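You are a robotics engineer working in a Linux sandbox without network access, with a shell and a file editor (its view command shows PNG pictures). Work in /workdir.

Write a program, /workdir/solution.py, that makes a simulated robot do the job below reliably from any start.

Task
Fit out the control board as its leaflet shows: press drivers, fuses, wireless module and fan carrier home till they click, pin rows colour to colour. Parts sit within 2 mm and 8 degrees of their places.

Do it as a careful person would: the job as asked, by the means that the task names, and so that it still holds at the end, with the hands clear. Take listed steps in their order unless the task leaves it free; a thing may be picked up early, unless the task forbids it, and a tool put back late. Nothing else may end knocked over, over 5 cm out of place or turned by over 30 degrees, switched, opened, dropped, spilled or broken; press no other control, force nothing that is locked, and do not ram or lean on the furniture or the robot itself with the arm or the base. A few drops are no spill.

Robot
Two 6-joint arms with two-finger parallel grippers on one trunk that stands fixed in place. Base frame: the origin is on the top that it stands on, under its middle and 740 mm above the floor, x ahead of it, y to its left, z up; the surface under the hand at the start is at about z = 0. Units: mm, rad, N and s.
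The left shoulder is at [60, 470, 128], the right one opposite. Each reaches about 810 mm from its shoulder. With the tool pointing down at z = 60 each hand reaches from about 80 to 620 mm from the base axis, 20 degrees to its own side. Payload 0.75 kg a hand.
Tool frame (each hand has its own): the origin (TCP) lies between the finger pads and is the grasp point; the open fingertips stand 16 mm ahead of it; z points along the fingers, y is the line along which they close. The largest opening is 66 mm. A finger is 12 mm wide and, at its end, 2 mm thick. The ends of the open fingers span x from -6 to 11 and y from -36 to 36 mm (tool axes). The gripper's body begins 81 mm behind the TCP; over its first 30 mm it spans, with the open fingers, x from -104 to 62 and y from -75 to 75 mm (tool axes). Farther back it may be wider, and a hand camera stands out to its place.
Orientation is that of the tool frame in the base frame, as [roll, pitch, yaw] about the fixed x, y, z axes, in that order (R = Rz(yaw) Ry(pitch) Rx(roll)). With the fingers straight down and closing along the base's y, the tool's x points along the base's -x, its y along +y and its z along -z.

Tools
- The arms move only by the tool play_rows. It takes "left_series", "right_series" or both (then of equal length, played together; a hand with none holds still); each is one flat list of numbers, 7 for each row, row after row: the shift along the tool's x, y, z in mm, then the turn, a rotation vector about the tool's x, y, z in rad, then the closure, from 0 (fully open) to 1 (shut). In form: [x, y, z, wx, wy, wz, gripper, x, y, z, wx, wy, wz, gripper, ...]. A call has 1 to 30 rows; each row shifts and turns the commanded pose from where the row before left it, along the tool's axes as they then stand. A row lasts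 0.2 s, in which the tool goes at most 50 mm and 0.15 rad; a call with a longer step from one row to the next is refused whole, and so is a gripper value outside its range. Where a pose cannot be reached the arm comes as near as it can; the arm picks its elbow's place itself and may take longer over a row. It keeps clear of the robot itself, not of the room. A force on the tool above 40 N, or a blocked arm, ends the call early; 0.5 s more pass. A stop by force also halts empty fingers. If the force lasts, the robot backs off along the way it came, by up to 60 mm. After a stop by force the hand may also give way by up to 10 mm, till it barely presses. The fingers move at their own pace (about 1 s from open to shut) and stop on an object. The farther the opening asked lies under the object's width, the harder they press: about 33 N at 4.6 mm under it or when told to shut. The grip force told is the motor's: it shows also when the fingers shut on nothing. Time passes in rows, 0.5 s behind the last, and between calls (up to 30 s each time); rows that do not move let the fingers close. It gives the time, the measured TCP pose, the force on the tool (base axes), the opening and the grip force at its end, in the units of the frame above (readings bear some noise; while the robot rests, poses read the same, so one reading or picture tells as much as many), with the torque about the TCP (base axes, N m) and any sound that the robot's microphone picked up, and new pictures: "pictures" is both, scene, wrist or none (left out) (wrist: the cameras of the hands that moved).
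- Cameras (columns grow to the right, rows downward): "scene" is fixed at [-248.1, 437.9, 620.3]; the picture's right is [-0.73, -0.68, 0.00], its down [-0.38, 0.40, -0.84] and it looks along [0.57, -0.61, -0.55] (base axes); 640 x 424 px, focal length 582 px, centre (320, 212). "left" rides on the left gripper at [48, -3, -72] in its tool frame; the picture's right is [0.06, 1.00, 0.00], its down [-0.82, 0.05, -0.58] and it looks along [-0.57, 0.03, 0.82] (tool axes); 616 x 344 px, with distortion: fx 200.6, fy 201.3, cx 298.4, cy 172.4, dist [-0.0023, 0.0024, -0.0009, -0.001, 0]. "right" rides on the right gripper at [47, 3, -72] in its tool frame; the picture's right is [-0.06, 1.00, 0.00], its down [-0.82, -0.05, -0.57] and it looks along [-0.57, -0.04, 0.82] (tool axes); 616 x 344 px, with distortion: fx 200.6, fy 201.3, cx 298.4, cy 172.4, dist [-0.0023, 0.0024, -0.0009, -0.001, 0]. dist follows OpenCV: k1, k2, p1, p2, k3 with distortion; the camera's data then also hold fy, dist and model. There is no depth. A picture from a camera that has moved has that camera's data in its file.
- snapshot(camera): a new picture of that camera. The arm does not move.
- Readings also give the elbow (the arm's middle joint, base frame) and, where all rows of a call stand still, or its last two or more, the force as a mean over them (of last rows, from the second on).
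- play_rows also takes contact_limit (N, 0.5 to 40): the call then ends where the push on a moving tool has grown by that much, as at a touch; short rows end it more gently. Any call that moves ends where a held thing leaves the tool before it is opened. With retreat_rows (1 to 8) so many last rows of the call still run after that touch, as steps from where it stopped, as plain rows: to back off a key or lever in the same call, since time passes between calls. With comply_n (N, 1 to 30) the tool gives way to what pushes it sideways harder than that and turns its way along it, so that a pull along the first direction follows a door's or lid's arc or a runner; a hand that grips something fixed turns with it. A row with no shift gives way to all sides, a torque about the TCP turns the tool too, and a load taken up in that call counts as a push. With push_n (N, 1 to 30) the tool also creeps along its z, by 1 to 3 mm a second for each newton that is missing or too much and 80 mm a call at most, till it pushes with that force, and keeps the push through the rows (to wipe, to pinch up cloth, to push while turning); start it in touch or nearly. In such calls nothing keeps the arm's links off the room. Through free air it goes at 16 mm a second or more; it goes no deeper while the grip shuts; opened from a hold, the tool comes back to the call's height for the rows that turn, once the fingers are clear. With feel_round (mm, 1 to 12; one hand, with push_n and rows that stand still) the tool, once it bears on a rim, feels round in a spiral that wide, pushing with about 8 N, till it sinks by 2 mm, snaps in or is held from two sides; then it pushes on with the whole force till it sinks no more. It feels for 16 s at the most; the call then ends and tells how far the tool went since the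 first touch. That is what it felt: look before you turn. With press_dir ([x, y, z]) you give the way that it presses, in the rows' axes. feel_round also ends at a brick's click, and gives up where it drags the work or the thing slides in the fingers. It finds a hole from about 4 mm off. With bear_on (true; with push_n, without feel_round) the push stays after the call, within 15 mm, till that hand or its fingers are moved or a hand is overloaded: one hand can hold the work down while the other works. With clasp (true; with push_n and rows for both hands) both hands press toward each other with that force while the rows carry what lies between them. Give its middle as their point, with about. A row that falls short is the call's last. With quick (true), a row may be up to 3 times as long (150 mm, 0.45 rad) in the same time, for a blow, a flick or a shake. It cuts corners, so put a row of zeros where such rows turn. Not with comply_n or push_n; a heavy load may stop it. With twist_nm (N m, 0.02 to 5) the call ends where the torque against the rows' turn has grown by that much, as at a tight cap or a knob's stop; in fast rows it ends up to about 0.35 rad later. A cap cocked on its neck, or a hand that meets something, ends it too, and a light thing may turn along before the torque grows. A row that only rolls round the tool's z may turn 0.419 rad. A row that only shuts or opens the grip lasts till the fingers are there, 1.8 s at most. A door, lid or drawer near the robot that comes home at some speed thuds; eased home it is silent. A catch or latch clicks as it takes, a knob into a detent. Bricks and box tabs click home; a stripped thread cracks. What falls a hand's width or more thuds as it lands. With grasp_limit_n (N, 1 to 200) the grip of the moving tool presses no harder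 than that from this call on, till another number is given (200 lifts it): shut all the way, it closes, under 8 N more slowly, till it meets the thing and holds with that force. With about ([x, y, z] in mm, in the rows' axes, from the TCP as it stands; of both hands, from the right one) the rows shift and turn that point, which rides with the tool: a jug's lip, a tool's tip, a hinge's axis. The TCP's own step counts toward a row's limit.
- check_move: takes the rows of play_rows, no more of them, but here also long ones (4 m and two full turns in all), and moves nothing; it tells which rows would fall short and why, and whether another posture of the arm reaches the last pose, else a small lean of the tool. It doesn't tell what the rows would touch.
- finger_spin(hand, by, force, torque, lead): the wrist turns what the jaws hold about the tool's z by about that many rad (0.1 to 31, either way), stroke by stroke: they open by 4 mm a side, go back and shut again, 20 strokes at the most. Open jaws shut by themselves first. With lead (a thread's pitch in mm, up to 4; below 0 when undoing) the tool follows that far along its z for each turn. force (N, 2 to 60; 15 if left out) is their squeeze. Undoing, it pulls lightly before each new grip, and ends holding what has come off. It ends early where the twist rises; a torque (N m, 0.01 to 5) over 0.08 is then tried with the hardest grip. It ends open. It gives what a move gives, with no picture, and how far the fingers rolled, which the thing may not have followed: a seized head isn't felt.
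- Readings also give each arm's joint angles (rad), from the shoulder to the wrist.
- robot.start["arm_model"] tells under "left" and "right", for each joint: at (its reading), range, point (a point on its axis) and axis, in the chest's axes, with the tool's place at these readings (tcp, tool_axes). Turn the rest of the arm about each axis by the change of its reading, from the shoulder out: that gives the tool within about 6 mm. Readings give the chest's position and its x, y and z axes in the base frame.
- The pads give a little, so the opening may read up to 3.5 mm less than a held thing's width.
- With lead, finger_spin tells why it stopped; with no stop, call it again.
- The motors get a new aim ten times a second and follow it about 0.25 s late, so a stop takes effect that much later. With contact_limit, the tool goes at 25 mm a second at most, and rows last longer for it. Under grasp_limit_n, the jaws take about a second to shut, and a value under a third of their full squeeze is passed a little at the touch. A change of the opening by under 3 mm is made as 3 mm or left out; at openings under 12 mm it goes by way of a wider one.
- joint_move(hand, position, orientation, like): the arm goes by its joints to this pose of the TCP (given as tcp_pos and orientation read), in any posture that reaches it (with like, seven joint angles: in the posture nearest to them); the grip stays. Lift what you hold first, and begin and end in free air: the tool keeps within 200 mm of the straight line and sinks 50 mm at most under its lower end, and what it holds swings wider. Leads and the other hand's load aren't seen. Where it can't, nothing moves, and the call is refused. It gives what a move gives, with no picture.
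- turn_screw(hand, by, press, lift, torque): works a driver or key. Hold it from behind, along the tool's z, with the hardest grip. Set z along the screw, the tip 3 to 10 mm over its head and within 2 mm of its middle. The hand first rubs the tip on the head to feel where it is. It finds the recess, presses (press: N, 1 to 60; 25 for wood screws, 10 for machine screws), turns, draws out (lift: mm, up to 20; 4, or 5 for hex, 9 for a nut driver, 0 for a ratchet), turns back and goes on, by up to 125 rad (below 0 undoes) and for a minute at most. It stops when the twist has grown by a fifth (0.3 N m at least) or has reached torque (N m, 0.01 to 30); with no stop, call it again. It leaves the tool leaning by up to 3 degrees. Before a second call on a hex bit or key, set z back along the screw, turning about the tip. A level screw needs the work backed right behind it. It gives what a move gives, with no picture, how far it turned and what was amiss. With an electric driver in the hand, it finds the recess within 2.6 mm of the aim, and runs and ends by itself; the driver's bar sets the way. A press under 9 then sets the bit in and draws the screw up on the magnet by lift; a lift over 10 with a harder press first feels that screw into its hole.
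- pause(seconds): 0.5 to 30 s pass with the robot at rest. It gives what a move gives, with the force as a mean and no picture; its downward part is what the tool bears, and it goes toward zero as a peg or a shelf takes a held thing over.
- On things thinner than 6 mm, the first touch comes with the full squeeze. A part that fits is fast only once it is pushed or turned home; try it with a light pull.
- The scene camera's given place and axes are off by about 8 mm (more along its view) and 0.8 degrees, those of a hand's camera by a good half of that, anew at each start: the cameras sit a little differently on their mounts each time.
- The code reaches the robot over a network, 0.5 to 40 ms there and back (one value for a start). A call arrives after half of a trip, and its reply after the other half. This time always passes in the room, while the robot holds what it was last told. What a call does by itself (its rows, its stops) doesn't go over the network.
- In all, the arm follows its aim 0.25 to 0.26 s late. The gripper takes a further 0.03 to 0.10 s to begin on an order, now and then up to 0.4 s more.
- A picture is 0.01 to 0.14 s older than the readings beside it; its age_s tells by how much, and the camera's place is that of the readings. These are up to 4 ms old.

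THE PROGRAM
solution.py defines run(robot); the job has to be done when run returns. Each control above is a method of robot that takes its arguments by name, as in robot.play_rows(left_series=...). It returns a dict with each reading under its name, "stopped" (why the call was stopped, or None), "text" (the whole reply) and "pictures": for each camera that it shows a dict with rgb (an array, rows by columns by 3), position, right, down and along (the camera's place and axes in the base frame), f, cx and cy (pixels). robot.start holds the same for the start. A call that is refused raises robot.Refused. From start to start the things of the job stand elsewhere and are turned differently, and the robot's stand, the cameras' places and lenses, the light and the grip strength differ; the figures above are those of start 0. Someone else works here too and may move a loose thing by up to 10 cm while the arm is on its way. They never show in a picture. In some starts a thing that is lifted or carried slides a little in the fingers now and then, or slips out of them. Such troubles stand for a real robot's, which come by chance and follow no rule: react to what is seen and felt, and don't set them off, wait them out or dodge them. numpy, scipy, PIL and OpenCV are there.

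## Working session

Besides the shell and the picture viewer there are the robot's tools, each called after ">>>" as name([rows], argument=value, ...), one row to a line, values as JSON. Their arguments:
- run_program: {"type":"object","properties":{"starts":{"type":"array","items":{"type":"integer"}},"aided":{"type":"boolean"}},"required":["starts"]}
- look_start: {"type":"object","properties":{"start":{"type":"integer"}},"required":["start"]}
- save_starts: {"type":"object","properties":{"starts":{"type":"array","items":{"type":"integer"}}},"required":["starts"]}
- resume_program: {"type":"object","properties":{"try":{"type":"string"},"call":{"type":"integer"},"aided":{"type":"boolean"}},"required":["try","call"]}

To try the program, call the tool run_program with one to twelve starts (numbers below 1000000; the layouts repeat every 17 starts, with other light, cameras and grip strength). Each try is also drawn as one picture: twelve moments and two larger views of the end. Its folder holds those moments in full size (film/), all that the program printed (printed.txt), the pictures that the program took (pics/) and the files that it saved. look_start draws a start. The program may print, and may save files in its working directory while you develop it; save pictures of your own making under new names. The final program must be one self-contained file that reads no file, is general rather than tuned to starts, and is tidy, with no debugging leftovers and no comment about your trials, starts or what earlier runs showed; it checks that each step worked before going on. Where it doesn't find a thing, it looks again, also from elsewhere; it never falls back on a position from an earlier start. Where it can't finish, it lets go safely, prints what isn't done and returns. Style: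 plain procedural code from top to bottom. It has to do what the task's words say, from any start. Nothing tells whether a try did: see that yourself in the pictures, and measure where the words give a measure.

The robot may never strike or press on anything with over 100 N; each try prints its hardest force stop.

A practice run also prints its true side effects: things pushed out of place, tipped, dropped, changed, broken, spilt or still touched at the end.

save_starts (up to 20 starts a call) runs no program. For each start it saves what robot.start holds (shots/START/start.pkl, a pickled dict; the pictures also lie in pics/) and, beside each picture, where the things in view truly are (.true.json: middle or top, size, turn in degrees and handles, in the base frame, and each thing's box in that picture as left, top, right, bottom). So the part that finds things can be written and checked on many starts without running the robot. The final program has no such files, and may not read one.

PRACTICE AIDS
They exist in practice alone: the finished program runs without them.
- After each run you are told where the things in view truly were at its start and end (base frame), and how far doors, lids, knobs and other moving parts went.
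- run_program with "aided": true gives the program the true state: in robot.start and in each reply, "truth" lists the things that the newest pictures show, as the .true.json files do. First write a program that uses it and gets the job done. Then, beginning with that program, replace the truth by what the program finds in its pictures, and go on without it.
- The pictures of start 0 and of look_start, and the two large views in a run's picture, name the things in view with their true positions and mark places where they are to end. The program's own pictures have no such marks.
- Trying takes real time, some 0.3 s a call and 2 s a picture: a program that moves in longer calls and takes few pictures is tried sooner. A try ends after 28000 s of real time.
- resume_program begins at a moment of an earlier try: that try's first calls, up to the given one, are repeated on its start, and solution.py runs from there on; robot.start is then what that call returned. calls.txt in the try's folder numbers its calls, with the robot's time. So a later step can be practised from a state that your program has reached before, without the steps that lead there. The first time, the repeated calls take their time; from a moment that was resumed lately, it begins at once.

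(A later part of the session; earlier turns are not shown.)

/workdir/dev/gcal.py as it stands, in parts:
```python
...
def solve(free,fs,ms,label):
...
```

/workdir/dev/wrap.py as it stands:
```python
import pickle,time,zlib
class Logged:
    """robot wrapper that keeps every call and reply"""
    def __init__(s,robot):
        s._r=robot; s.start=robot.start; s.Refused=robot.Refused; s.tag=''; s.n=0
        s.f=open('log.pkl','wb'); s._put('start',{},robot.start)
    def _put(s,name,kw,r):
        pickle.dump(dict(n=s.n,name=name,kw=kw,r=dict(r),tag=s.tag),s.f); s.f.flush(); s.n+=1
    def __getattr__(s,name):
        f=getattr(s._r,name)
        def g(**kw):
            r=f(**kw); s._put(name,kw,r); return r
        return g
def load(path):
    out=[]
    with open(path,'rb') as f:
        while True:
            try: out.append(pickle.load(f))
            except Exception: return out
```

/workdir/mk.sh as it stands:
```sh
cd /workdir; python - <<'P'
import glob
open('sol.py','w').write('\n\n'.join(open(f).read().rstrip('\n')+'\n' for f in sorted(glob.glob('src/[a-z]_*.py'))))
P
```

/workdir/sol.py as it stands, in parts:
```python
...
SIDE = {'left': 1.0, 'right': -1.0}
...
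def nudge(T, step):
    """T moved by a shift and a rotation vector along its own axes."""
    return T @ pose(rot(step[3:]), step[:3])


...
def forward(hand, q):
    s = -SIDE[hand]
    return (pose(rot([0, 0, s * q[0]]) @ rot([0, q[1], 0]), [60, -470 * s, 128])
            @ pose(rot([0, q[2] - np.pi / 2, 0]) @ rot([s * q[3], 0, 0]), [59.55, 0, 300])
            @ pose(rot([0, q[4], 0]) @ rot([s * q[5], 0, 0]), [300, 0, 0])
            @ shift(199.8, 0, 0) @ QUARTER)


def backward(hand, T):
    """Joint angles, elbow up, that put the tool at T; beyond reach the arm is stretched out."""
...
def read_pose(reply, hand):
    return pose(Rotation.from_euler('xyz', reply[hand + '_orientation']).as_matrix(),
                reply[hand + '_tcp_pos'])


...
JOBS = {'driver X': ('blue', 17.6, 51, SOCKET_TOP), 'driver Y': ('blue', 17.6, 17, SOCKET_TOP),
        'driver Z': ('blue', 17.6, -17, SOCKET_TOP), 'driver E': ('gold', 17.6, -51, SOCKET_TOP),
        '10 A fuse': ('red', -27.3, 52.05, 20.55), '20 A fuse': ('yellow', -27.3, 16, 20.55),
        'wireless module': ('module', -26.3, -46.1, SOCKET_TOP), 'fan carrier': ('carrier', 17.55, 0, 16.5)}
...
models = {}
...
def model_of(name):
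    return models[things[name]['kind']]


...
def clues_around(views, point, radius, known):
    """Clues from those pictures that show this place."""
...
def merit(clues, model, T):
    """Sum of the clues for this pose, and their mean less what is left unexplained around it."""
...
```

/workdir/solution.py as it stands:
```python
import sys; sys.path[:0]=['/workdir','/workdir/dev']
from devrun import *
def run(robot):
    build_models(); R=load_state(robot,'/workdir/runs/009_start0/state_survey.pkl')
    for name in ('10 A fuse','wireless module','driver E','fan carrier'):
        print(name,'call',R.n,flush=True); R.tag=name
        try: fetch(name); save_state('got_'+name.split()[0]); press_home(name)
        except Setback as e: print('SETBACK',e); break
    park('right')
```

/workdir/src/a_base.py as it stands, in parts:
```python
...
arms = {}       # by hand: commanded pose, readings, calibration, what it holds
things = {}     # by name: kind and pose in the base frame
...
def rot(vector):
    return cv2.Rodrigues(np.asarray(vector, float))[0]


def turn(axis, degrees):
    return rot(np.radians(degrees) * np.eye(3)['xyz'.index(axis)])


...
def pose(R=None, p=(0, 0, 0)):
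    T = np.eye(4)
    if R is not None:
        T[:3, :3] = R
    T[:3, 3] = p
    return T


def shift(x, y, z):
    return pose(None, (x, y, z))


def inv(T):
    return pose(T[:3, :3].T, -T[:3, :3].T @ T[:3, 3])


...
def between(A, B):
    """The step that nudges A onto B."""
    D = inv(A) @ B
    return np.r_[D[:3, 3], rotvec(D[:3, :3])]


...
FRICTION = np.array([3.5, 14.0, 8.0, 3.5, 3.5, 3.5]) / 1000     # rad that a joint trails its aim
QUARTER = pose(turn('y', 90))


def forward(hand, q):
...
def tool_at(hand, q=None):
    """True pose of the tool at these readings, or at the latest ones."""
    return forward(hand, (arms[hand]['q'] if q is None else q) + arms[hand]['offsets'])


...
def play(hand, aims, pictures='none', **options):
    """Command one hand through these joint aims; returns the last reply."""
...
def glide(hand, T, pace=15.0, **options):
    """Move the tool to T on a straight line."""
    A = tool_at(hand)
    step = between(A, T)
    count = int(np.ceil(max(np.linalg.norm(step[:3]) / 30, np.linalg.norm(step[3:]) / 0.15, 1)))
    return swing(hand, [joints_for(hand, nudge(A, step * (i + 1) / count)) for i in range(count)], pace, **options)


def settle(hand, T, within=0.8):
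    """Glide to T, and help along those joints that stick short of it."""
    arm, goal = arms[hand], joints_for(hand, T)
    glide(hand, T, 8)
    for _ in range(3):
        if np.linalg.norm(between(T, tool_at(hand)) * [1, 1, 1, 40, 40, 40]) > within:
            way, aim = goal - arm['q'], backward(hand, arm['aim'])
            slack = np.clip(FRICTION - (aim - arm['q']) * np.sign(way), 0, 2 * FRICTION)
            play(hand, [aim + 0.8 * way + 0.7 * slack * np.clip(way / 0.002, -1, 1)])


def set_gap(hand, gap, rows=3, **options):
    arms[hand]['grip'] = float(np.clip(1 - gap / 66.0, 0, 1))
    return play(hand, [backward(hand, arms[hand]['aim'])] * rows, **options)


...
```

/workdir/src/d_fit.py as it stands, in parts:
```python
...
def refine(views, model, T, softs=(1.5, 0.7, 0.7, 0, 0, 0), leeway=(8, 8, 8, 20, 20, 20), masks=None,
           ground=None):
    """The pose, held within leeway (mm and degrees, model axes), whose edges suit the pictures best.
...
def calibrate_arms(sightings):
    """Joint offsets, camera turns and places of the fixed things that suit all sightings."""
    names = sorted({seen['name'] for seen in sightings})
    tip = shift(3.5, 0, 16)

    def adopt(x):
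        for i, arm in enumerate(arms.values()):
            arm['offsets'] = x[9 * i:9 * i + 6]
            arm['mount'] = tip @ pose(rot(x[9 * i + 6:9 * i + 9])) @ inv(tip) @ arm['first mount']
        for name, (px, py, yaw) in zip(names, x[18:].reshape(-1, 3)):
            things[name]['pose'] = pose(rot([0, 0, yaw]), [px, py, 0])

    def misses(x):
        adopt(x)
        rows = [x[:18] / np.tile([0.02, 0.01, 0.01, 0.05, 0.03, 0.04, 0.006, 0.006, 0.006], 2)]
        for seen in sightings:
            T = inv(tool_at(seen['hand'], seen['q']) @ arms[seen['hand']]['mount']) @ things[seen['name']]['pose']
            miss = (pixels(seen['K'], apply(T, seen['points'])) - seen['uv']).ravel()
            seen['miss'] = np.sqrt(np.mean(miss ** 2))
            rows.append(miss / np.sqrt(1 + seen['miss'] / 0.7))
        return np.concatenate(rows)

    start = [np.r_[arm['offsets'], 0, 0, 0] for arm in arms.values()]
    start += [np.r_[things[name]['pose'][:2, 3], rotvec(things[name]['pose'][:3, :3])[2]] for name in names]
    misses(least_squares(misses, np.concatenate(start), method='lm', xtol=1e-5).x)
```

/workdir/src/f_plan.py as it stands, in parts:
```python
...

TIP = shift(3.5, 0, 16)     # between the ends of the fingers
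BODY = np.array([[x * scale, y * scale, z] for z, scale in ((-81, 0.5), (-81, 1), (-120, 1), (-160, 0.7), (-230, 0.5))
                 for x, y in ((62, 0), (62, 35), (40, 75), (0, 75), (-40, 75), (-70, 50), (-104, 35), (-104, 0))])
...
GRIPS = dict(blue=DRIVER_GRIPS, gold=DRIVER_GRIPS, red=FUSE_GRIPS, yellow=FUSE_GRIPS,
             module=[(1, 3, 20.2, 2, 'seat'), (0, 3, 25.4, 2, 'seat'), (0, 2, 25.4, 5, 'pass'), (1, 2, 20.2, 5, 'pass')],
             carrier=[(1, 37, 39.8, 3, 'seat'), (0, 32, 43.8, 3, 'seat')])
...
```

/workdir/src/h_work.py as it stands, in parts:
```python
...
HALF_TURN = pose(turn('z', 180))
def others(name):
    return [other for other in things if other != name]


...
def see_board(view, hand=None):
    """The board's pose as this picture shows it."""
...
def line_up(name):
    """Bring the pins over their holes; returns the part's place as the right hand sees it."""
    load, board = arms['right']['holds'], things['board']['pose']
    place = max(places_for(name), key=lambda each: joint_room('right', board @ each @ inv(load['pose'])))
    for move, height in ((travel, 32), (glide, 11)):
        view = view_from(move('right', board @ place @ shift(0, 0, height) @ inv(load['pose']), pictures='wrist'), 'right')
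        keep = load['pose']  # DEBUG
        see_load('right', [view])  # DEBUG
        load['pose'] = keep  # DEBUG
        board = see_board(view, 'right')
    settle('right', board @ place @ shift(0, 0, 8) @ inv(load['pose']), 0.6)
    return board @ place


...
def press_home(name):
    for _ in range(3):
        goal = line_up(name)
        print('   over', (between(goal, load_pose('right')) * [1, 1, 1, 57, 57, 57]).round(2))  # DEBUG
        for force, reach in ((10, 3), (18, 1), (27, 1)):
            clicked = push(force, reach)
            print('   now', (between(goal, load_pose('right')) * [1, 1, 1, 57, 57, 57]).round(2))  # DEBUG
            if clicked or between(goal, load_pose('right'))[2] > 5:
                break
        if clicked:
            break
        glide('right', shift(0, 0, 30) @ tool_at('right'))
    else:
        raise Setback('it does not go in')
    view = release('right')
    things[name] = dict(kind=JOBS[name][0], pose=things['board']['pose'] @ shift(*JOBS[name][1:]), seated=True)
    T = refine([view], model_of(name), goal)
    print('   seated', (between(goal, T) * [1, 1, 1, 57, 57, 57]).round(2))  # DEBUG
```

>>> resume_program(try="009_start0", call=23, aided=true)

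```text
start 0: the program ran to its end; ended at 345 s after 60 calls; force stops 0; side effects: cb radio is still touched; picture: runs/014_start0/film.png
truly, at the start (base frame, mm): blue motor driver middle [349.0, 172.0, 7.0], turned 131.0 degrees; blue motor driver middle [338.0, 102.0, 12.0], turned 83.0 degrees; blue motor driver middle [422.0, 72.0, 7.0], turned 20.0 degrees; gold motor driver middle [379.0, -125.0, 7.0], turned 155.0 degrees; red fuse middle [151.0, 50.0, 3.0], turned 58.0 degrees; yellow fuse middle [380.0, 122.0, 3.0], turned -27.0 degrees; wireless module middle [369.0, -2.0, 7.0], turned -88.0 degrees; fan carrier middle [307.0, -359.0, 24.0], turned 28.0 degrees; spare gear middle [281.0, 234.0, 25.0], turned -90.0 degrees; board leaflet middle [568.0, -166.0, 133.0], turned -87.0 degrees; cover nut middle [281.0, 379.0, 97.0], turned -90.0 degrees; extruder cover middle [281.0, 424.0, 85.0], turned -90.0 degrees; stripped gear middle [281.0, 413.0, 68.0], turned -84.0 degrees; extruder leaflet middle [585.0, 424.0, 133.0], turned -90.0 degrees
truly, at the end (base frame, mm): blue motor driver middle [349.0, 172.0, 7.0], turned 131.0 degrees; blue motor driver middle [338.0, 102.0, 12.0], turned 83.0 degrees; blue motor driver middle [422.0, 72.0, 7.0], turned 20.0 degrees; gold motor driver middle [379.0, -125.0, 7.0], turned 155.0 degrees; red fuse middle [254.0, -125.0, 23.0], turned 90.0 degrees; yellow fuse middle [380.0, 122.0, 3.0], turned -27.0 degrees; wireless module middle [196.0, -328.0, 189.0], turned -89.0 degrees; fan carrier middle [307.0, -359.0, 24.0], turned 28.0 degrees; spare gear middle [281.0, 234.0, 25.0], turned -90.0 degrees; extruder leaflet middle [585.0, 424.0, 133.0], turned -90.0 degrees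; board leaflet middle [568.0, -166.0, 133.0], turned -87.0 degrees
.  ] [ 9.  11.2 -3.7]
   gap right 19.2 20.2 33.3 [16.2 23.1 -0.1]
   load right [ 0.7 -0.2  0.1] [-0.9 -4.2  0. ] [972.21   0.41] flipped [659.3    0.27] gap 19.2
STATE got_wireless call 32
   load right [ 1.4 -0.3 -1.1] [ 2.3 -2.1 -0.4] [1082.67    0.46] flipped [794.44   0.32] gap 19.2
   board [-0.05  0.13 -0.71  0.2   0.32  0.09]
   load right [ 2.9 -0.1 -3.4] [3.  1.6 0.6] [1024.02    0.32] flipped [700.61   0.18] gap 19.2
   board [-0.11  0.37 -0.61  0.28  0.31  0.13]
   over [ 0.03  0.29  7.97  0.21  0.05 -0.08]
   push 10 ['the right tool went since the first touch: [-1.4, -0.5, -0.3]'] [-4.6  1.7 16. ] 19.2
   now [ 1.47  0.09  4.2   1.05 -0.11  0.82]
   push 18 ['the right tool went since the first touch: [-0.1, 0.0, 0.0]'] [-6.6 -4.9 11.5] 19.2
   now [ 1.42  0.14  4.29  1.15 -0.35  0.08]
   push 27 ['the right tool went since the first touch: [-0.3, 0.0, 0.1]'] [ 2.5  5.3 11.9] 19.2
   now [ 1.34  0.03  4.27  1.12 -0.92  0.09]
   load right [ 2.6 -0.1 -3. ] [2.9 0.  0.6] [1137.09    0.46] flipped [800.     0.31] gap 19.2
   board [ 0.05  0.16 -0.71  0.2   0.27  0.09]
   load right [ 1.3 -0.4 -1.3] [ 4.2 -0.6 -0.2] [984.89   0.28] flipped [732.32   0.16] gap 19.2
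   board [-0.16  0.45 -0.44  0.32  0.34  0.15]
   over [ 0.17 -0.2   7.82 -0.07 -0.07  0.07]
   push 10 ['the right tool went since the first touch: [-1.5, 2.8, -2.1]'] [-7.7 -4.  10.4] 19.2
   now [ 3.24  9.74  4.39  2.03 -1.1   1.15]
   push 18 ['the right tool went since the first touch: [0.4, -0.1, 0.0]'] [ 7.5  3.2 14.8] 19.2
   now [ 3.73  9.72  4.28  2.12 -1.54 -0.61]
   push 27 ['the right tool went since the first touch: [0.0, 0.0, 0.0]'] [ 1.9  2.  11.3] 19.2
   now [ 3.81  9.72  4.29  2.24 -1.42  0.02]
   load right [ 1.5 -0.2 -1.7] [ 3.   3.7 -0.2] [987.72   0.43] flipped [722.26   0.3 ] gap 19.2
   board [ 0.09  0.37 -0.55  0.28  0.38  0.05]
   load right [ 1.8 -0.2  0.4] [ 2.1 12.2 -0.5] [826.62   0.14] flipped [613.55   0.07] gap 19.2
   board [ 0.02  0.36 -0.54  0.2   0.39  0.1 ]
   over [-0.31 -1.33  7.82 -0.1   0.4  -0.05]
   push 10 ['the right tool went since the first touch: [-5.4, 1.6, -0.5]'] [ 5.4  2.5 13.4] 19.2
   now [-2.71  4.05  3.87  0.41 -0.83 -0.28]
   push 18 ['the right tool went since the first touch: [0.2, -0.3, 0.2]'] [ 3.   5.2 11.7] 19.2
   now [-2.46  3.95  4.07  1.31 -1.07 -0.85]
   push 27 ['the right tool went since the first touch: [0.0, -0.1, 0.0]'] [ 0.7  0.4 10.9] 19.2
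   now [-2.46  3.83  4.07  1.3  -1.12 -0.16]
SETBACK it does not go in
```

```bash
cd /workdir; cat runs/014_start0/printed.txt | cut -c1-260
```

```text
10 A fuse call 1
   grip left pass 1 1.0 5 [ 0.02  0.03 -1.  ]
   relocate 10 A fuse [-0.9  0.   0.1  1.4 -0.4 -2.9] 0.77
   grip left pass 1 1.2 5 [-0.01 -0.02 -1.  ]
   relocate 10 A fuse [-0.8  0.1 -0.6 -0.4  0.3  0.5] 0.66
   grip left pass 1 1.0 5 [-0.01 -0.01 -1.  ]
   at [ 0.88 -0.11 -0.46 -0.    0.01  0.  ] [1.7 3.3 4.3]
   gap left 17.8 19 32.6 [-0.6 10.8 -0.2]
   load left [ 0.3  0.1 -1.3] [1.3 0.5 0.1] [1069.01    0.68] flipped [1062.28    0.67] gap 17.8
   meet [190.   0.  60.] [-0.3  -0.7  -0.64] [-0.3   0.7  -0.65] [1.06 0.33 1.95 1.17 0.73 1.86] [1.01 0.31 1.96 1.24 0.73 0.3 ]
   load left [-0.1 -0.   0.1] [-0.7 -0.3 -0.3] [1122.81    0.68] flipped [1114.83    0.71] gap 17.8
   load left [-0.8 -0.1 -2.8] [-0.3  0.5 -0. ] [975.5    0.57] flipped [967.09   0.56] gap 17.8
   load left [0.9 0.1 0.3] [0.5 0.  0.1] [1274.47    0.68] flipped [1260.31    0.67] gap 17.8
   at [ 0.46  0.3  -0.1   0.   -0.    0.  ] [ -5.  -10.3   2.6]
   gap right 4.1 4.85 33.0 [-1.5 -8.4  2.3]
   load right [-1.2 -0.1  0.4] [ 1.6  1.5 -0.2] [138.08   0.24] flipped [126.8    0.22] gap 4.0
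STATE got_10 call 18
   load right [ 0.   0.2 -0.2] [-4.5 -0.4 -1.4] [89.87  0.22] flipped [81.49  0.22] gap 4.0
   board [ 0.5   0.16 -0.38  0.18  0.43 -0.03]
   load right [-0.2  0.2  0. ] [-3.3 -1.9 -0.9] [68.99  0.13] flipped [65.32  0.13] gap 4.0
   board [ 0.12  0.1  -0.57  0.15  0.42  0.02]
   over [ 0.07  0.18  8.02 -0.02 -0.14  0.06]
   STOPPED right stopped in row 5 (right hand): it sank and bears again, or is held from two sides; the commanded pose is now the measured one 4.0 [-1.1 -1.6  1.4]
   push 10 ['the right tool went since the first touch: [-0.1, -0.4, -5.0]', 'heard: snap', 'stopped in row 5 (right hand): it sank and bears again, or is held from two sides; the commanded pose is now the measured one'] [-1.1 -1.6  1.4] 4.0
   now [-0.45 -0.21 -0.96 -1.09  0.05  0.24]
   seated [-0.64  4.78  6.6   5.15  1.28  0.78]
wireless module call 25
   grip right seat 1 2.1 5 [ 0.01 -0.03 -1.  ]
   relocate wireless module [ 0.5  0.9 -1.   1.4  4.9 -0. ] 0.3
   grip right seat 1 2.3 5 [-0.07 -0.01 -1.  ]
   relocate wireless module [ 0.3  0.1 -1.1 -0.1  1.6 -0.4] 0.37
   grip right seat 1 2.4 5 [-0.1  -0.01 -0.99]
   at [-0.07 -1.64  6.22  0.01  0.01  0.  ] [ 9.  11.2 -3.7]
   gap right 19.2 20.2 33.3 [16.2 23.1 -0.1]
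   load right [ 0.7 -0.2  0.1] [-0.9 -4.2  0. ] [972.21   0.41] flipped [659.3    0.27] gap 19.2
STATE got_wireless call 32
   load right [ 1.4 -0.3 -1.1] [ 2.3 -2.1 -0.4] [1082.67    0.46] flipped [794.44   0.32] gap 19.2
   board [-0.05  0.13 -0.71  0.2   0.32  0.09]
   load right [ 2.9 -0.1 -3.4] [3.  1.6 0.6] [1024.02    0.32] flipped [700.61   0.18] gap 19.2
   board [-0.11  0.37 -0.61  0.28  0.31  0.13]
   over [ 0.03  0.29  7.97  0.21  0.05 -0.08]
   push 10 ['the right tool went since the first touch: [-1.4, -0.5, -0.3]'] [-4.6  1.7 16. ] 19.2
   now [ 1.47  0.09  4.2   1.05 -0.11  0.82]
   push 18 ['the right tool went since the first touch: [-0.1, 0.0, 0.0]'] [-6.6 -4.9 11.5] 19.2
   now [ 1.42  0.14  4.29  1.15 -0.35  0.08]
   push 27 ['the right tool went since the first touch: [-0.3, 0.0, 0.1]'] [ 2.5  5.3 11.9] 19.2
   now [ 1.34  0.03  4.27  1.12 -0.92  0.09]
   load right [ 2.6 -0.1 -3. ] [2.9 0.  0.6] [1137.09    0.46] flipped [800.     0.31] gap 19.2
   board [ 0.05  0.16 -0.71  0.2   0.27  0.09]
   load right [ 1.3 -0.4 -1.3] [ 4.2 -0.6 -0.2] [984.89   0.28] flipped [732.32   0.16] gap 19.2
   board [-0.16  0.45 -0.44  0.32  0.34  0.15]
   over [ 0.17 -0.2   7.82 -0.07 -0.07  0.07]
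   push 10 ['the right tool went since the first touch: [-1.5, 2.8, -2.1]'] [-7.7 -4.  10.4] 19.2
   now [ 3.24  9.74  4.39  2.03 -1.1   1.15]
   push 18 ['the right tool went since the first touch: [0.4, -0.1, 0.0]'] [ 7.5  3.2 14.8] 19.2
   now [ 3.73  9.72  4.28  2.12 -1.54 -0.61]
   push 27 ['the right tool went since the first touch: [0.0, 0.0, 0.0]'] [ 1.9  2.  11.3] 19.2
   now [ 3.81  9.72  4.29  2.24 -1.42  0.02]
   load right [ 1.5 -0.2 -1.7] [ 3.   3.7 -0.2] [987.72   0.43] flipped [722.26   0.3 ] gap 19.2
   board [ 0.09  0.37 -0.55  0.28  0.38  0.05]
   load right [ 1.8 -0.2  0.4] [ 2.1 12.2 -0.5] [826.62   0.14] flipped [613.55   0.07] gap 19.2
   board [ 0.02  0.36 -0.54  0.2   0.39  0.1 ]
   over [-0.31 -1.33  7.82 -0.1   0.4  -0.05]
   push 10 ['the right tool went since the first touch: [-5.4, 1.6, -0.5]'] [ 5.4  2.5 13.4] 19.2
   now [-2.71  4.05  3.87  0.41 -0.83 -0.28]
   push 18 ['the right tool went since the first touch: [0.2, -0.3, 0.2]'] [ 3.   5.2 11.7] 19.2
   now [-2.46  3.95  4.07  1.31 -1.07 -0.85]
   push 27 ['the right tool went since the first touch: [0.0, -0.1, 0.0]'] [ 0.7  0.4 10.9] 19.2
   now [-2.46  3.83  4.07  1.3  -1.12 -0.16]
SETBACK it does not go in
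```

```bash
cd /workdir; cat > dev/t15.py <<'P'
from common import *
run,hand,a,b=sys.argv[1],sys.argv[2],int(sys.argv[3]),int(sys.argv[4])
L=load(f'/workdir/runs/{run}/log.pkl')
for e in L[a:b+1]:
    r=e['r']
    if hand+'_tcp_pos' not in r: continue
    s=np.array(e['kw'].get(hand+'_series',[])).reshape(-1,7)
    print(e['n'],e['name'],len(s),s[:,:3].sum(0) if len(s) else '',np.array(r[hand+'_tcp_pos']),(backward(hand,read_pose(r,hand))*1000).round(),np.array(r[hand+'_force']),r[hand+'_finger_gap'],r['stopped'] or '')
P
python dev/t15.py 014_start0 right 19 37; python dev/sh.py v/a.png 3 2 190,60,430,280 014_start0:17,18,20,24,28,32
```

```text
19 play_rows 16 [  42.7  -116.9   -62.45] [ 254.3 -122.    72. ] [1042.  241. 1791.   43. 1108. -484.] [-0.6 -0.5 -1.1] 4.0 
20 play_rows 4 [ 6.93 -0.64 35.56] [ 254.5 -122.    54.2] [1038.  263. 1826.   55. 1041. -492.] [0.9 3.2 4.5] 4.0 
21 play_rows 2 [0.03 0.85 4.25] [ 254.4 -122.5   49.1] [1037.  274. 1828.   56. 1035. -498.] [1.3 2.7 5.2] 4.0 
22 play_rows 5 [0. 0. 0.] [ 254.8 -122.4   40.1] [1032.  280. 1854.   66.  986. -513.] [-1.1 -1.6  1.4] 4.0 stopped in row 5 (right hand): it sank and bears again, or is held from two sides; the commanded pose is now the measured one
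23 play_rows 1 [0. 0. 0.] [ 254.6 -122.3   40.1] [1033.  280. 1854.   66.  986. -513.] [-0.6  0.3  0.5] 13.0 
24 play_rows 5 [ -2.02  -2.59 -42.91] [ 255.1 -125.7   72.2] [1027.  228. 1810.   64. 1095. -515.] [-1.5 -1.1 -7.1] 13.0 
25 play_rows 13 [-157.41  -16.42   -4.21] [370.9  -1.2  90.6] [ 995.  861.  670.  -27. 1629. 1028.] [-14.2 -20.3  -4.4] 30.0 
26 play_rows 3 [-2.9  -0.51 42.28] [374.5  -1.1  52.8] [ 959.  926.  675.   60. 1596.  999.] [3.7 5.  4.9] 30.0 
27 play_rows 5 [-2.26  0.84 26.91] [375.3  -0.1  26.1] [ 949.  958.  703.   87. 1545.  989.] [-3.  -3.9  2.1] 30.0 
28 play_rows 1 [ 2.42  0.4  -6.19] [374.7  -2.3  19.9] [ 949.  961.  718.   83. 1537.  990.] [10.8 14.7  1.3] 30.0 
29 play_rows 1 [ 0.88  0.1  -3.74] [374.2  -3.2  18.4] [ 951.  960.  725.   78. 1534.  990.] [13.9 20.   1.1] 30.1 
30 play_rows 1 [ 0.94  0.92 -6.26] [373.6  -3.7  18.5] [ 951.  960.  726.   79. 1537.  992.] [ 9.  11.2 -3.7] 30.0 
31 play_rows 1 [ 0. -0. -0.] [372.4  -3.7  19.1] [ 953.  955.  733.   79. 1535.  992.] [16.2 23.1 -0.1] 19.2 
32 play_rows 5 [  2.87  -1.14 -39.98] [372.3  -4.5  55. ] [ 952.  954.  616.   79. 1666.  998.] [-4.6 -5.  -6.4] 19.2 
33 play_rows 10 [ 102.25 -229.25   10.66] [ 256.4 -222.1   67.3] [ 898.   13. 2121.    5. 1012.  960.] [ 6.7  9.2 -0.9] 19.2 
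34 play_rows 4 [ 1.19 -1.11 31.13] [ 256.8 -222.9   44.9] [ 891.   56. 2156.   15.  933.  945.] [0.8 2.1 4.4] 19.2 
35 play_rows 2 [-3.13  5.32 -0.25] [ 257.6 -221.8   41.3] [ 888.   68. 2155.   20.  923.  938.] [-5.4 -5.9  1.8] 19.2 
36 play_rows 5 [ 0. -0. -0.] [ 259.  -222.1   37.5] [ 880.   71. 2168.   30.  895.  908.] [-4.6  1.7 16. ] 19.2 
37 play_rows 5 [0. 0. 0.] [ 258.9 -222.1   37.6] [ 881.   68. 2171.   28.  890.  924.] [-6.6 -4.9 11.5] 19.2 
```

View /workdir/v/a.png

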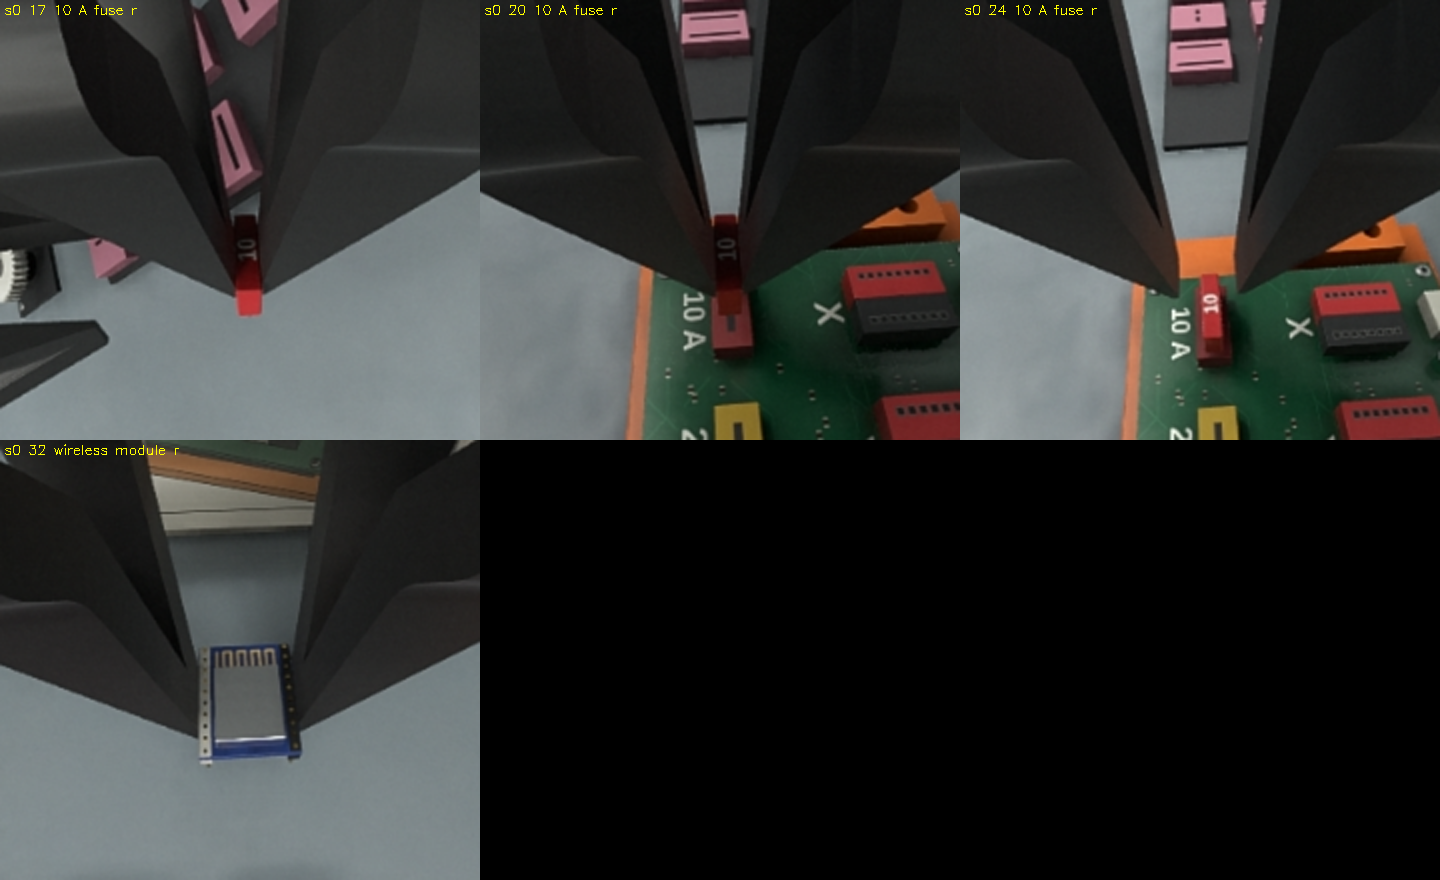

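```bash
cd /workdir; cat > dev/t16.py <<'P'
from common import *
import glob
rows=[]
for run in sys.argv[1:]:
    L=load(f'/workdir/runs/{run}/log.pkl'); r0=L[0]['r']
    if r0['time']>0: continue
    aim={h:read_pose(r0,h) for h in SIDE}; q={h:backward(h,aim[h]) for h in SIDE}; ok={h:True for h in SIDE}
    out={h:[] for h in SIDE}
    for e in L[1:]:
        r=e['r']
        if e['name']!='play_rows': continue
        for h in SIDE:
            if h+'_series' in e['kw']:
                s=np.array(e['kw'][h+'_series']).reshape(-1,7); qs=[backward(h,aim[h])]
                for row in s: aim[h]=nudge(aim[h],row[:6]); qs.append(backward(h,aim[h]))
                if r['stopped'] or 'push_n' in e['kw'] or 'reach' in r['text']: ok[h]=False
                qn=backward(h,read_pose(r,h)); qs=np.array(qs)
                d=qs[-1]-qs[max(len(qs)-5,0)]
                T=forward(h,qn); sh=np.array([60,470*SIDE[h]])
                if ok[h]: out[h].append(np.r_[(qn-qs[-1])*1000,d*1000,qn,np.linalg.norm(T[:2,3]-sh)])
    for h in SIDE:
        o=np.array(out[h])
        if len(o)<4: continue
        txt=''
        for j in range(6):
            m=np.abs(o[:,6+j])>40
            if j in(1,2):
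                X=np.c_[np.ones(m.sum()),np.sign(o[m,6+j]),(o[m,18]-450)/200,np.sign(o[m,6+j])*(o[m,18]-450)/200]
            else: X=np.c_[np.ones(m.sum()),np.sign(o[m,6+j])]
            if m.sum()>X.shape[1]:
                c=np.linalg.lstsq(X,o[m,j],rcond=None)[0]; txt+=' J%d %s sd %.1f |'%(j+1,c.round(0).astype(int),np.std(o[m,j]-X@c))
        print(run,h[0],len(o),txt)
P
python dev/t16.py 007_start0 007_start3 008_start4 008_start5 008_start6 008_start8 008_start9 008_start13 008_start14 008_start16 009_start0 009_start14
```

```text
007_start0 l 25  J1 [ 2 -3] sd 2.6 | J2 [  8 -18  14  -4] sd 2.6 | J3 [-5 -3 -6  3] sd 4.2 | J4 [-3 -3] sd 4.3 | J5 [6 1] sd 3.6 | J6 [ 0 -3] sd 4.5 |
007_start0 r 20  J1 [-1 -1] sd 4.2 | J2 [  6 -20  11  -8] sd 3.3 | J3 [ 1 -5  2  3] sd 4.5 | J4 [ 1 -2] sd 5.0 | J5 [-2 -5] sd 5.3 | J6 [ 0 -2] sd 5.4 |
007_start3 l 24  J1 [ 2 -2] sd 1.1 | J2 [  9 -13  25  11] sd 17.6 | J3 [ -3 -11  -4  -5] sd 6.2 | J4 [-5 -3] sd 4.8 | J5 [ 3 -6] sd 7.2 | J6 [ 5 -2] sd 4.2 |
007_start3 r 11  J1 [-3  0] sd 4.0 | J2 [  5 -18  16  -3] sd 3.5 | J3 [ 0 -4 -1 -1] sd 2.2 | J4 [ 1 -1] sd 7.5 | J5 [-2 -5] sd 3.0 | J6 [ 2 -1] sd 7.5 |
008_start4 l 21  J1 [-1 -2] sd 1.7 | J2 [-7 -8  2  7] sd 3.1 | J3 [ -5  -4   7 -15] sd 5.9 | J4 [-1 -3] sd 3.6 | J5 [ 2 -5] sd 5.7 | J6 [ 0 -1] sd 6.5 |
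008_start4 r 22  J1 [ 0 -1] sd 4.0 | J2 [  6 -22  10 -10] sd 3.1 | J3 [  0 -10  -5  -2] sd 2.9 | J4 [-2 -2] sd 7.1 | J5 [-4 -6] sd 3.9 | J6 [-5 -2] sd 7.4 |
008_start5 l 19  J1 [ 1 -1] sd 3.5 | J2 [ -1 -16  11  -5] sd 4.4 | J3 [  6 -11 -11   5] sd 7.2 | J4 [ 0 -3] sd 5.3 | J5 [-5 -5] sd 3.0 | J6 [ 3 -4] sd 5.6 |
008_start5 r 24  J1 [ 2 -2] sd 3.2 | J2 [  8 -16   8  -5] sd 2.4 | J3 [  3 -11   2  -6] sd 6.1 | J4 [-5  0] sd 7.1 | J5 [-3 -6] sd 3.3 | J6 [4 0] sd 6.0 |
008_start6 l 22  J1 [ 1 -1] sd 2.2 | J2 [  6 -21  24   2] sd 8.7 | J3 [ -6  -8 -10  -2] sd 9.0 | J4 [-2 -5] sd 3.4 | J5 [ 3 -6] sd 7.9 | J6 [ 2 -1] sd 3.2 |
008_start6 r 19  J1 [ 0 -1] sd 3.5 | J2 [-1 -9 22 20] sd 6.4 | J3 [   -2    -7 -1022  1016] sd 3.2 | J4 [-4  0] sd 4.4 | J5 [-3 -8] sd 4.6 | J6 [ 2 -2] sd 5.1 |
008_start8 l 27  J1 [-1 -2] sd 5.0 | J2 [  5 -18  16  -3] sd 8.7 | J3 [ -6  -3  15 -20] sd 11.5 | J4 [ 0 -4] sd 5.3 | J5 [-1 -3] sd 8.1 | J6 [-1 -5] sd 6.2 |
008_start8 r 20  J1 [-2 -2] sd 3.6 | J2 [-8 -7 -2  6] sd 6.4 | J3 [ 3 -4 -1  3] sd 7.2 | J4 [ 2 -3] sd 4.4 | J5 [-4 -6] sd 6.7 | J6 [-2 -3] sd 5.4 |
008_start9 l 21  J1 [ 1 -1] sd 2.4 | J2 [ 10 -21  12 -10] sd 3.1 | J3 [ -3  -2  14 -15] sd 5.5 | J4 [-3 -3] sd 2.8 | J5 [ 0 -4] sd 3.8 | J6 [ 0 -2] sd 3.4 |
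008_start9 r 17  J1 [ 0 -1] sd 4.6 | J2 [  3 -21   6 -12] sd 4.0 | J3 [ 6 -6 -2  4] sd 4.5 | J4 [ 2 -2] sd 7.0 | J5 [-4 -8] sd 2.6 | J6 [-4 -2] sd 6.8 |
008_start13 l 18  J1 [ 1 -1] sd 3.4 | J2 [  2 -17  11  -3] sd 4.8 | J3 [ -2  -6   3 -10] sd 9.8 | J4 [-4 -1] sd 3.7 | J5 [-3 -7] sd 4.8 | J6 [ 2 -4] sd 7.4 |
008_start13 r 22  J1 [ 0 -1] sd 4.6 | J2 [  3 -18  11  -4] sd 4.1 | J3 [ 7 -1  0  6] sd 3.5 | J4 [ 0 -1] sd 5.7 | J5 [-4 -4] sd 2.8 | J6 [ 0 -1] sd 6.5 |
008_start14 l 17  J1 [ 7 -4] sd 7.1 | J2 [ 17 -13  15   2] sd 8.1 | J3 [  2 -13 -15   9] sd 12.5 | J4 [-14  -4] sd 3.1 | J5 [ 2 -5] sd 7.9 | J6 [ 8 -1] sd 4.4 |
008_start14 r 25  J1 [ 2 -4] sd 5.6 | J2 [ 16 -21  11  -6] sd 4.4 | J3 [-1 -7 -1 -1] sd 3.3 | J4 [-2 -1] sd 5.2 | J5 [ 3 -5] sd 3.6 | J6 [ 2 -4] sd 5.9 |
008_start16 l 23  J1 [0 1] sd 2.0 | J2 [  4 -23  11 -10] sd 5.6 | J3 [ 11 -13   2   0] sd 6.1 | J4 [0 0] sd 5.0 | J5 [-3 -4] sd 6.6 | J6 [-2  0] sd 6.4 |
008_start16 r 22  J1 [ 1 -2] sd 2.3 | J2 [  8 -20   8  -7] sd 4.0 | J3 [  4 -12  -1  -1] sd 4.1 | J4 [-4 -3] sd 4.9 | J5 [ 0 -5] sd 3.7 | J6 [ 2 -5] sd 5.8 |
009_start0 l 11  J1 [ 1 -1] sd 2.9 | J2 [  9 -18  14  -6] sd 2.9 | J3 [ 0 -3 -3  4] sd 3.7 | J4 [-3 -2] sd 3.8 | J5 [ 3 -3] sd 3.1 | J6 [ 0 -5] sd 3.7 |
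009_start0 r 12  J1 [-1 -2] sd 2.0 | J2 [  3 -19  -3 -17] sd 2.3 | J3 [ 2 -8  0  1] sd 3.7 | J4 [ 2 -7] sd 2.9 | J5 [-1 -7] sd 1.9 | J6 [-1 -3] sd 4.7 |
009_start14 l 11  J1 [ 2 -1] sd 6.7 | J2 [ 19 -11   5  -5] sd 4.2 | J3 [ 4 -3  0 10] sd 4.0 | J4 [-13  -3] sd 2.4 | J5 [ 2 -3] sd 7.3 | J6 [ 2 -5] sd 5.7 |
009_start14 r 12  J1 [ 2 -2] sd 3.5 | J2 [ 13 -20 -57 -73] sd 2.5 | J3 [ 0 -8 -5  1] sd 1.4 | J4 [-5 -4] sd 3.9 | J5 [ 0 -5] sd 2.9 | J6 [ 3 -4] sd 6.7 |
```

```bash
cd /workdir; python - <<'P'
s=open('src/a_base.py').read()
a=s.index('def settle('); b=s.index('def set_gap(')
s=s[:a]+'''def settle(hand, T, within=0.8, lever=30.0):
    """Glide to T and make up for what is left without the shoulder's lift, which sticks the most.

    Errors of angle count as they would at the end of this lever."""
    def miss(q):
        return between(tool_at(hand, q) @ TIP, T @ TIP) * [1, 1, 1, lever, lever, lever]

    arm = arms[hand]
    glide(hand, T, 8)
    for _ in range(4):
        q, aim = arm['q'], backward(hand, arm['aim'])
        rates = np.array([miss(q) - miss(q + 1e-4 * each) for each in np.diag([1, 0, 1, 1, 1, 1])]).T / 1e-4
        way = np.linalg.solve(rates.T @ rates + 10 ** 2 * np.eye(6), rates.T @ miss(q))
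        print('      settle', miss(q).round(1), (way * 1000).round())  # DEBUG
        if np.linalg.norm(rates @ way) < within:
            return
        slack = np.clip(FRICTION - (aim - q) * np.sign(way), 0, 2 * FRICTION)
        play(hand, [aim + 0.8 * way + 0.6 * slack * np.clip(way / 0.002, -1, 1)])


'''+s[b:]
s=s.replace("QUARTER = pose(turn('y', 90))\n","QUARTER = pose(turn('y', 90))\nTIP = shift(3.5, 0, 16)     # between the ends of the fingers\n")
open('src/a_base.py','w').write(s)
s=open('src/f_plan.py').read()
s=s.replace("TIP = shift(3.5, 0, 16)     # between the ends of the fingers\n","")
s=s.replace("module=[(1, 3, 20.2, 2, 'seat'), (0, 3, 25.4, 2, 'seat')","module=[(1, 3, 20.2, 1.5, 'seat'), (0, 3, 25.4, 1.5, 'seat')")
open('src/f_plan.py','w').write(s)
s=open('src/d_fit.py').read()
s=s.replace("    tip = shift(3.5, 0, 16)\n","").replace("tip @ pose(rot(x[9 * i + 6:9 * i + 9])) @ inv(tip)","TIP @ pose(rot(x[9 * i + 6:9 * i + 9])) @ inv(TIP)")
open('src/d_fit.py','w').write(s)
s=open('src/h_work.py').read()
s=s.replace("""    settle('right', board @ place @ shift(0, 0, 8) @ inv(load['pose']), 0.6)""","""    settle('right', board @ place @ shift(0, 0, 7.5) @ inv(load['pose']), 0.6, models[load['kind']]['radius'] + 15)""")
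s=s.replace("for move, height in ((travel, 32), (glide, 11)):","for move, height in ((travel, 34), (glide, 15)):")
s=s.replace("""    T = refine([view], model_of(name), goal)
    print('   seated', (between(goal, T) * [1, 1, 1, 57, 57, 57]).round(2))  # DEBUG
""","""    board = see_board(view)
    goal = board @ shift(*JOBS[name][1:])
    T = refine([view], model_of(name), goal, leeway=(0.1, 0.1, 4, 1, 1, 1))
    keep, things['board']['pose'] = things['board']['pose'], board
    clues = clues_around([view], goal[:3, 3], model_of(name)['radius'] + 15, others(name))
    things['board']['pose'] = keep
    print('   seated', (between(goal, T) * [1, 1, 1, 57, 57, 57]).round(2), [np.round(merit(clues, model_of(name), U), 2) for U in (goal, goal @ HALF_TURN, goal @ shift(0, 0, 4))])  # DEBUG
""")
open('src/h_work.py','w').write(s)
P
sh mk.sh
sed -i "s/('10 A fuse','wireless module','driver E','fan carrier')/('wireless module','driver E','fan carrier')/" solution.py
```

```text
(no output)
```

>>> resume_program(try="009_start0", call=23, aided=true)

```text
start 0: the program ran to its end; ended at 409 s after 101 calls; force stops 0; side effects: cb fan is still touched; picture: runs/015_start0/film.png
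truly, at the start (base frame, mm): blue motor driver middle [349.0, 172.0, 7.0], turned 131.0 degrees; blue motor driver middle [338.0, 102.0, 12.0], turned 83.0 degrees; blue motor driver middle [422.0, 72.0, 7.0], turned 20.0 degrees; gold motor driver middle [379.0, -125.0, 7.0], turned 155.0 degrees; red fuse middle [151.0, 50.0, 3.0], turned 58.0 degrees; yellow fuse middle [380.0, 122.0, 3.0], turned -27.0 degrees; wireless module middle [369.0, -2.0, 7.0], turned -88.0 degrees; fan carrier middle [307.0, -359.0, 24.0], turned 28.0 degrees; spare gear middle [281.0, 234.0, 25.0], turned -90.0 degrees; board leaflet middle [568.0, -166.0, 133.0], turned -87.0 degrees; cover nut middle [281.0, 379.0, 97.0], turned -90.0 degrees; extruder cover middle [281.0, 424.0, 85.0], turned -90.0 degrees; stripped gear middle [281.0, 413.0, 68.0], turned -84.0 degrees; extruder leaflet middle [585.0, 424.0, 133.0], turned -90.0 degrees
truly, at the end (base frame, mm): blue motor driver middle [349.0, 172.0, 7.0], turned 131.0 degrees; blue motor driver middle [338.0, 102.0, 12.0], turned 83.0 degrees; blue motor driver middle [422.0, 72.0, 7.0], turned 20.0 degrees; gold motor driver middle [299.0, -227.0, 26.0], turned -89.0 degrees; red fuse middle [151.0, 50.0, 3.0], turned 58.0 degrees; yellow fuse middle [380.0, 122.0, 3.0], turned -27.0 degrees; wireless module middle [255.0, -223.0, 22.0], turned -90.0 degrees; fan carrier middle [196.0, -324.0, 166.0], turned -90.0 degrees; spare gear middle [281.0, 234.0, 25.0], turned -90.0 degrees; extruder leaflet middle [585.0, 424.0, 133.0], turned -90.0 degrees; board leaflet middle [568.0, -166.0, 133.0], turned -87.0 degrees
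[ 3.2 12.  13.5] 39.0
   now [ 3.84  5.95  4.15  0.79 -0.2  -1.33]
   push 18 ['the right tool went since the first touch: [0.1, -0.5, 0.0]'] [-1.9 -4.4 13.3] 39.0
   now [ 4.18  5.49  4.22  0.88 -0.6  -0.81]
   push 27 ['the right tool went since the first touch: [-0.2, 0.1, 0.0]'] [ 5.2  4.8 10.4] 39.0
   now [ 4.11  5.47  4.31  0.76 -0.76 -0.7 ]
   load right [ 0.2 -0.2 -1.4] [0.3 1.3 0.1] [23855.44     0.68] flipped [23317.37     0.66] gap 39.0
   board [ 0.07  0.26 -0.26  0.16 -0.16  0.07]
   load right [ 0.2 -0.3 -1.2] [0.4 1.3 0.1] [23824.11     0.69] flipped [23368.58     0.68] gap 39.0
   board [ 0.3  -0.02 -0.68  0.18  0.12  0.03]
      settle [-1.8  0.2 -2.  -0.4 -1.1  0. ] [-1.  0. -7. -5.  4.  2.]
      settle [-1.  -0.5 -2.3 -0.2 -1.3 -0.2] [ 1.  0. -8. -9.  9.  3.]
      settle [-0.7 -0.7 -2.6 -1.  -1.6  0.1] [ 0.  0. -8. -6.  9.  4.]
      settle [-0.4 -0.8 -2.2 -1.4 -1.4  0.6] [-2.  0. -6. -1.  7.  4.]
   over [-0.79  0.    6.5  -0.84  0.71  0.31]
   push 10 ['the right tool went since the first touch: [-4.8, 0.1, -5.0]'] [ 4.1 -8.3 10.6] 39.0
   now [-1.88  0.47 -0.12 -1.55 -1.63 -0.21]
   push 18 ['the right tool went since the first touch: [0.0, 0.1, 0.0]'] [ 9.  -5.5  9.3] 39.0
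   now [-1.94  0.48 -0.21 -1.66 -1.45 -0.27]
   push 27 ['the right tool went since the first touch: [0.0, 0.1, 0.1]'] [ 6.1 -8.2  9.3] 39.0
   now [-2.09  0.44 -0.11 -1.71 -1.39 -0.27]
   load right [-4.3 -0.8 -0.5] [  1.6 -10.2   1.1] [18096.04     0.56] flipped [19052.54     0.58] gap 39.2
   board [ 0.25  0.2  -0.5   0.25  0.44  0.01]
   load right [-3.9 -0.6 -0.6] [ 1.2 -8.8  1. ] [17788.08     0.54] flipped [18922.03     0.56] gap 39.0
   board [ 0.11  0.38 -0.6   0.2   0.15  0.11]
      settle [-3.  -1.5  1.9  0.5 -0.2 -0. ] [ -6.   0.   6.  -5. -12.  -4.]
      settle [-2.1 -1.4  1.6  0.6  0.   0.9] [-5.  0.  5. -4. -8.  5.]
      settle [-0.6 -1.1  0.2  1.   0.8  0. ] [-3.  0.  0.  0.  4. -3.]
      settle [ 0.5 -0.5 -0.3  1.2  0.9 -0.3] [ 1.  0. -2. -1.  8. -1.]
   over [-0.01 -0.07  7.66  0.42 -0.15 -0.34]
   push 10 ['the right tool went since the first touch: [-2.4, -0.5, -5.6]'] [ 3.5 -4.4 10.6] 39.0
   now [-0.43 -0.41  1.9   0.55 -1.63 -0.26]
   push 18 ['the right tool went since the first touch: [-0.2, 0.1, -0.9]'] [6.9 5.  9.5] 39.0
   now [-0.92 -0.31  1.12  0.68 -1.42 -0.21]
   push 27 ['the right tool went since the first touch: [-0.3, 0.2, -2.9]'] [-1.6  1.2 11.5] 39.0
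   now [-1.33 -0.29 -1.97  0.45 -1.29 -0.84]
SETBACK it does not go in
```

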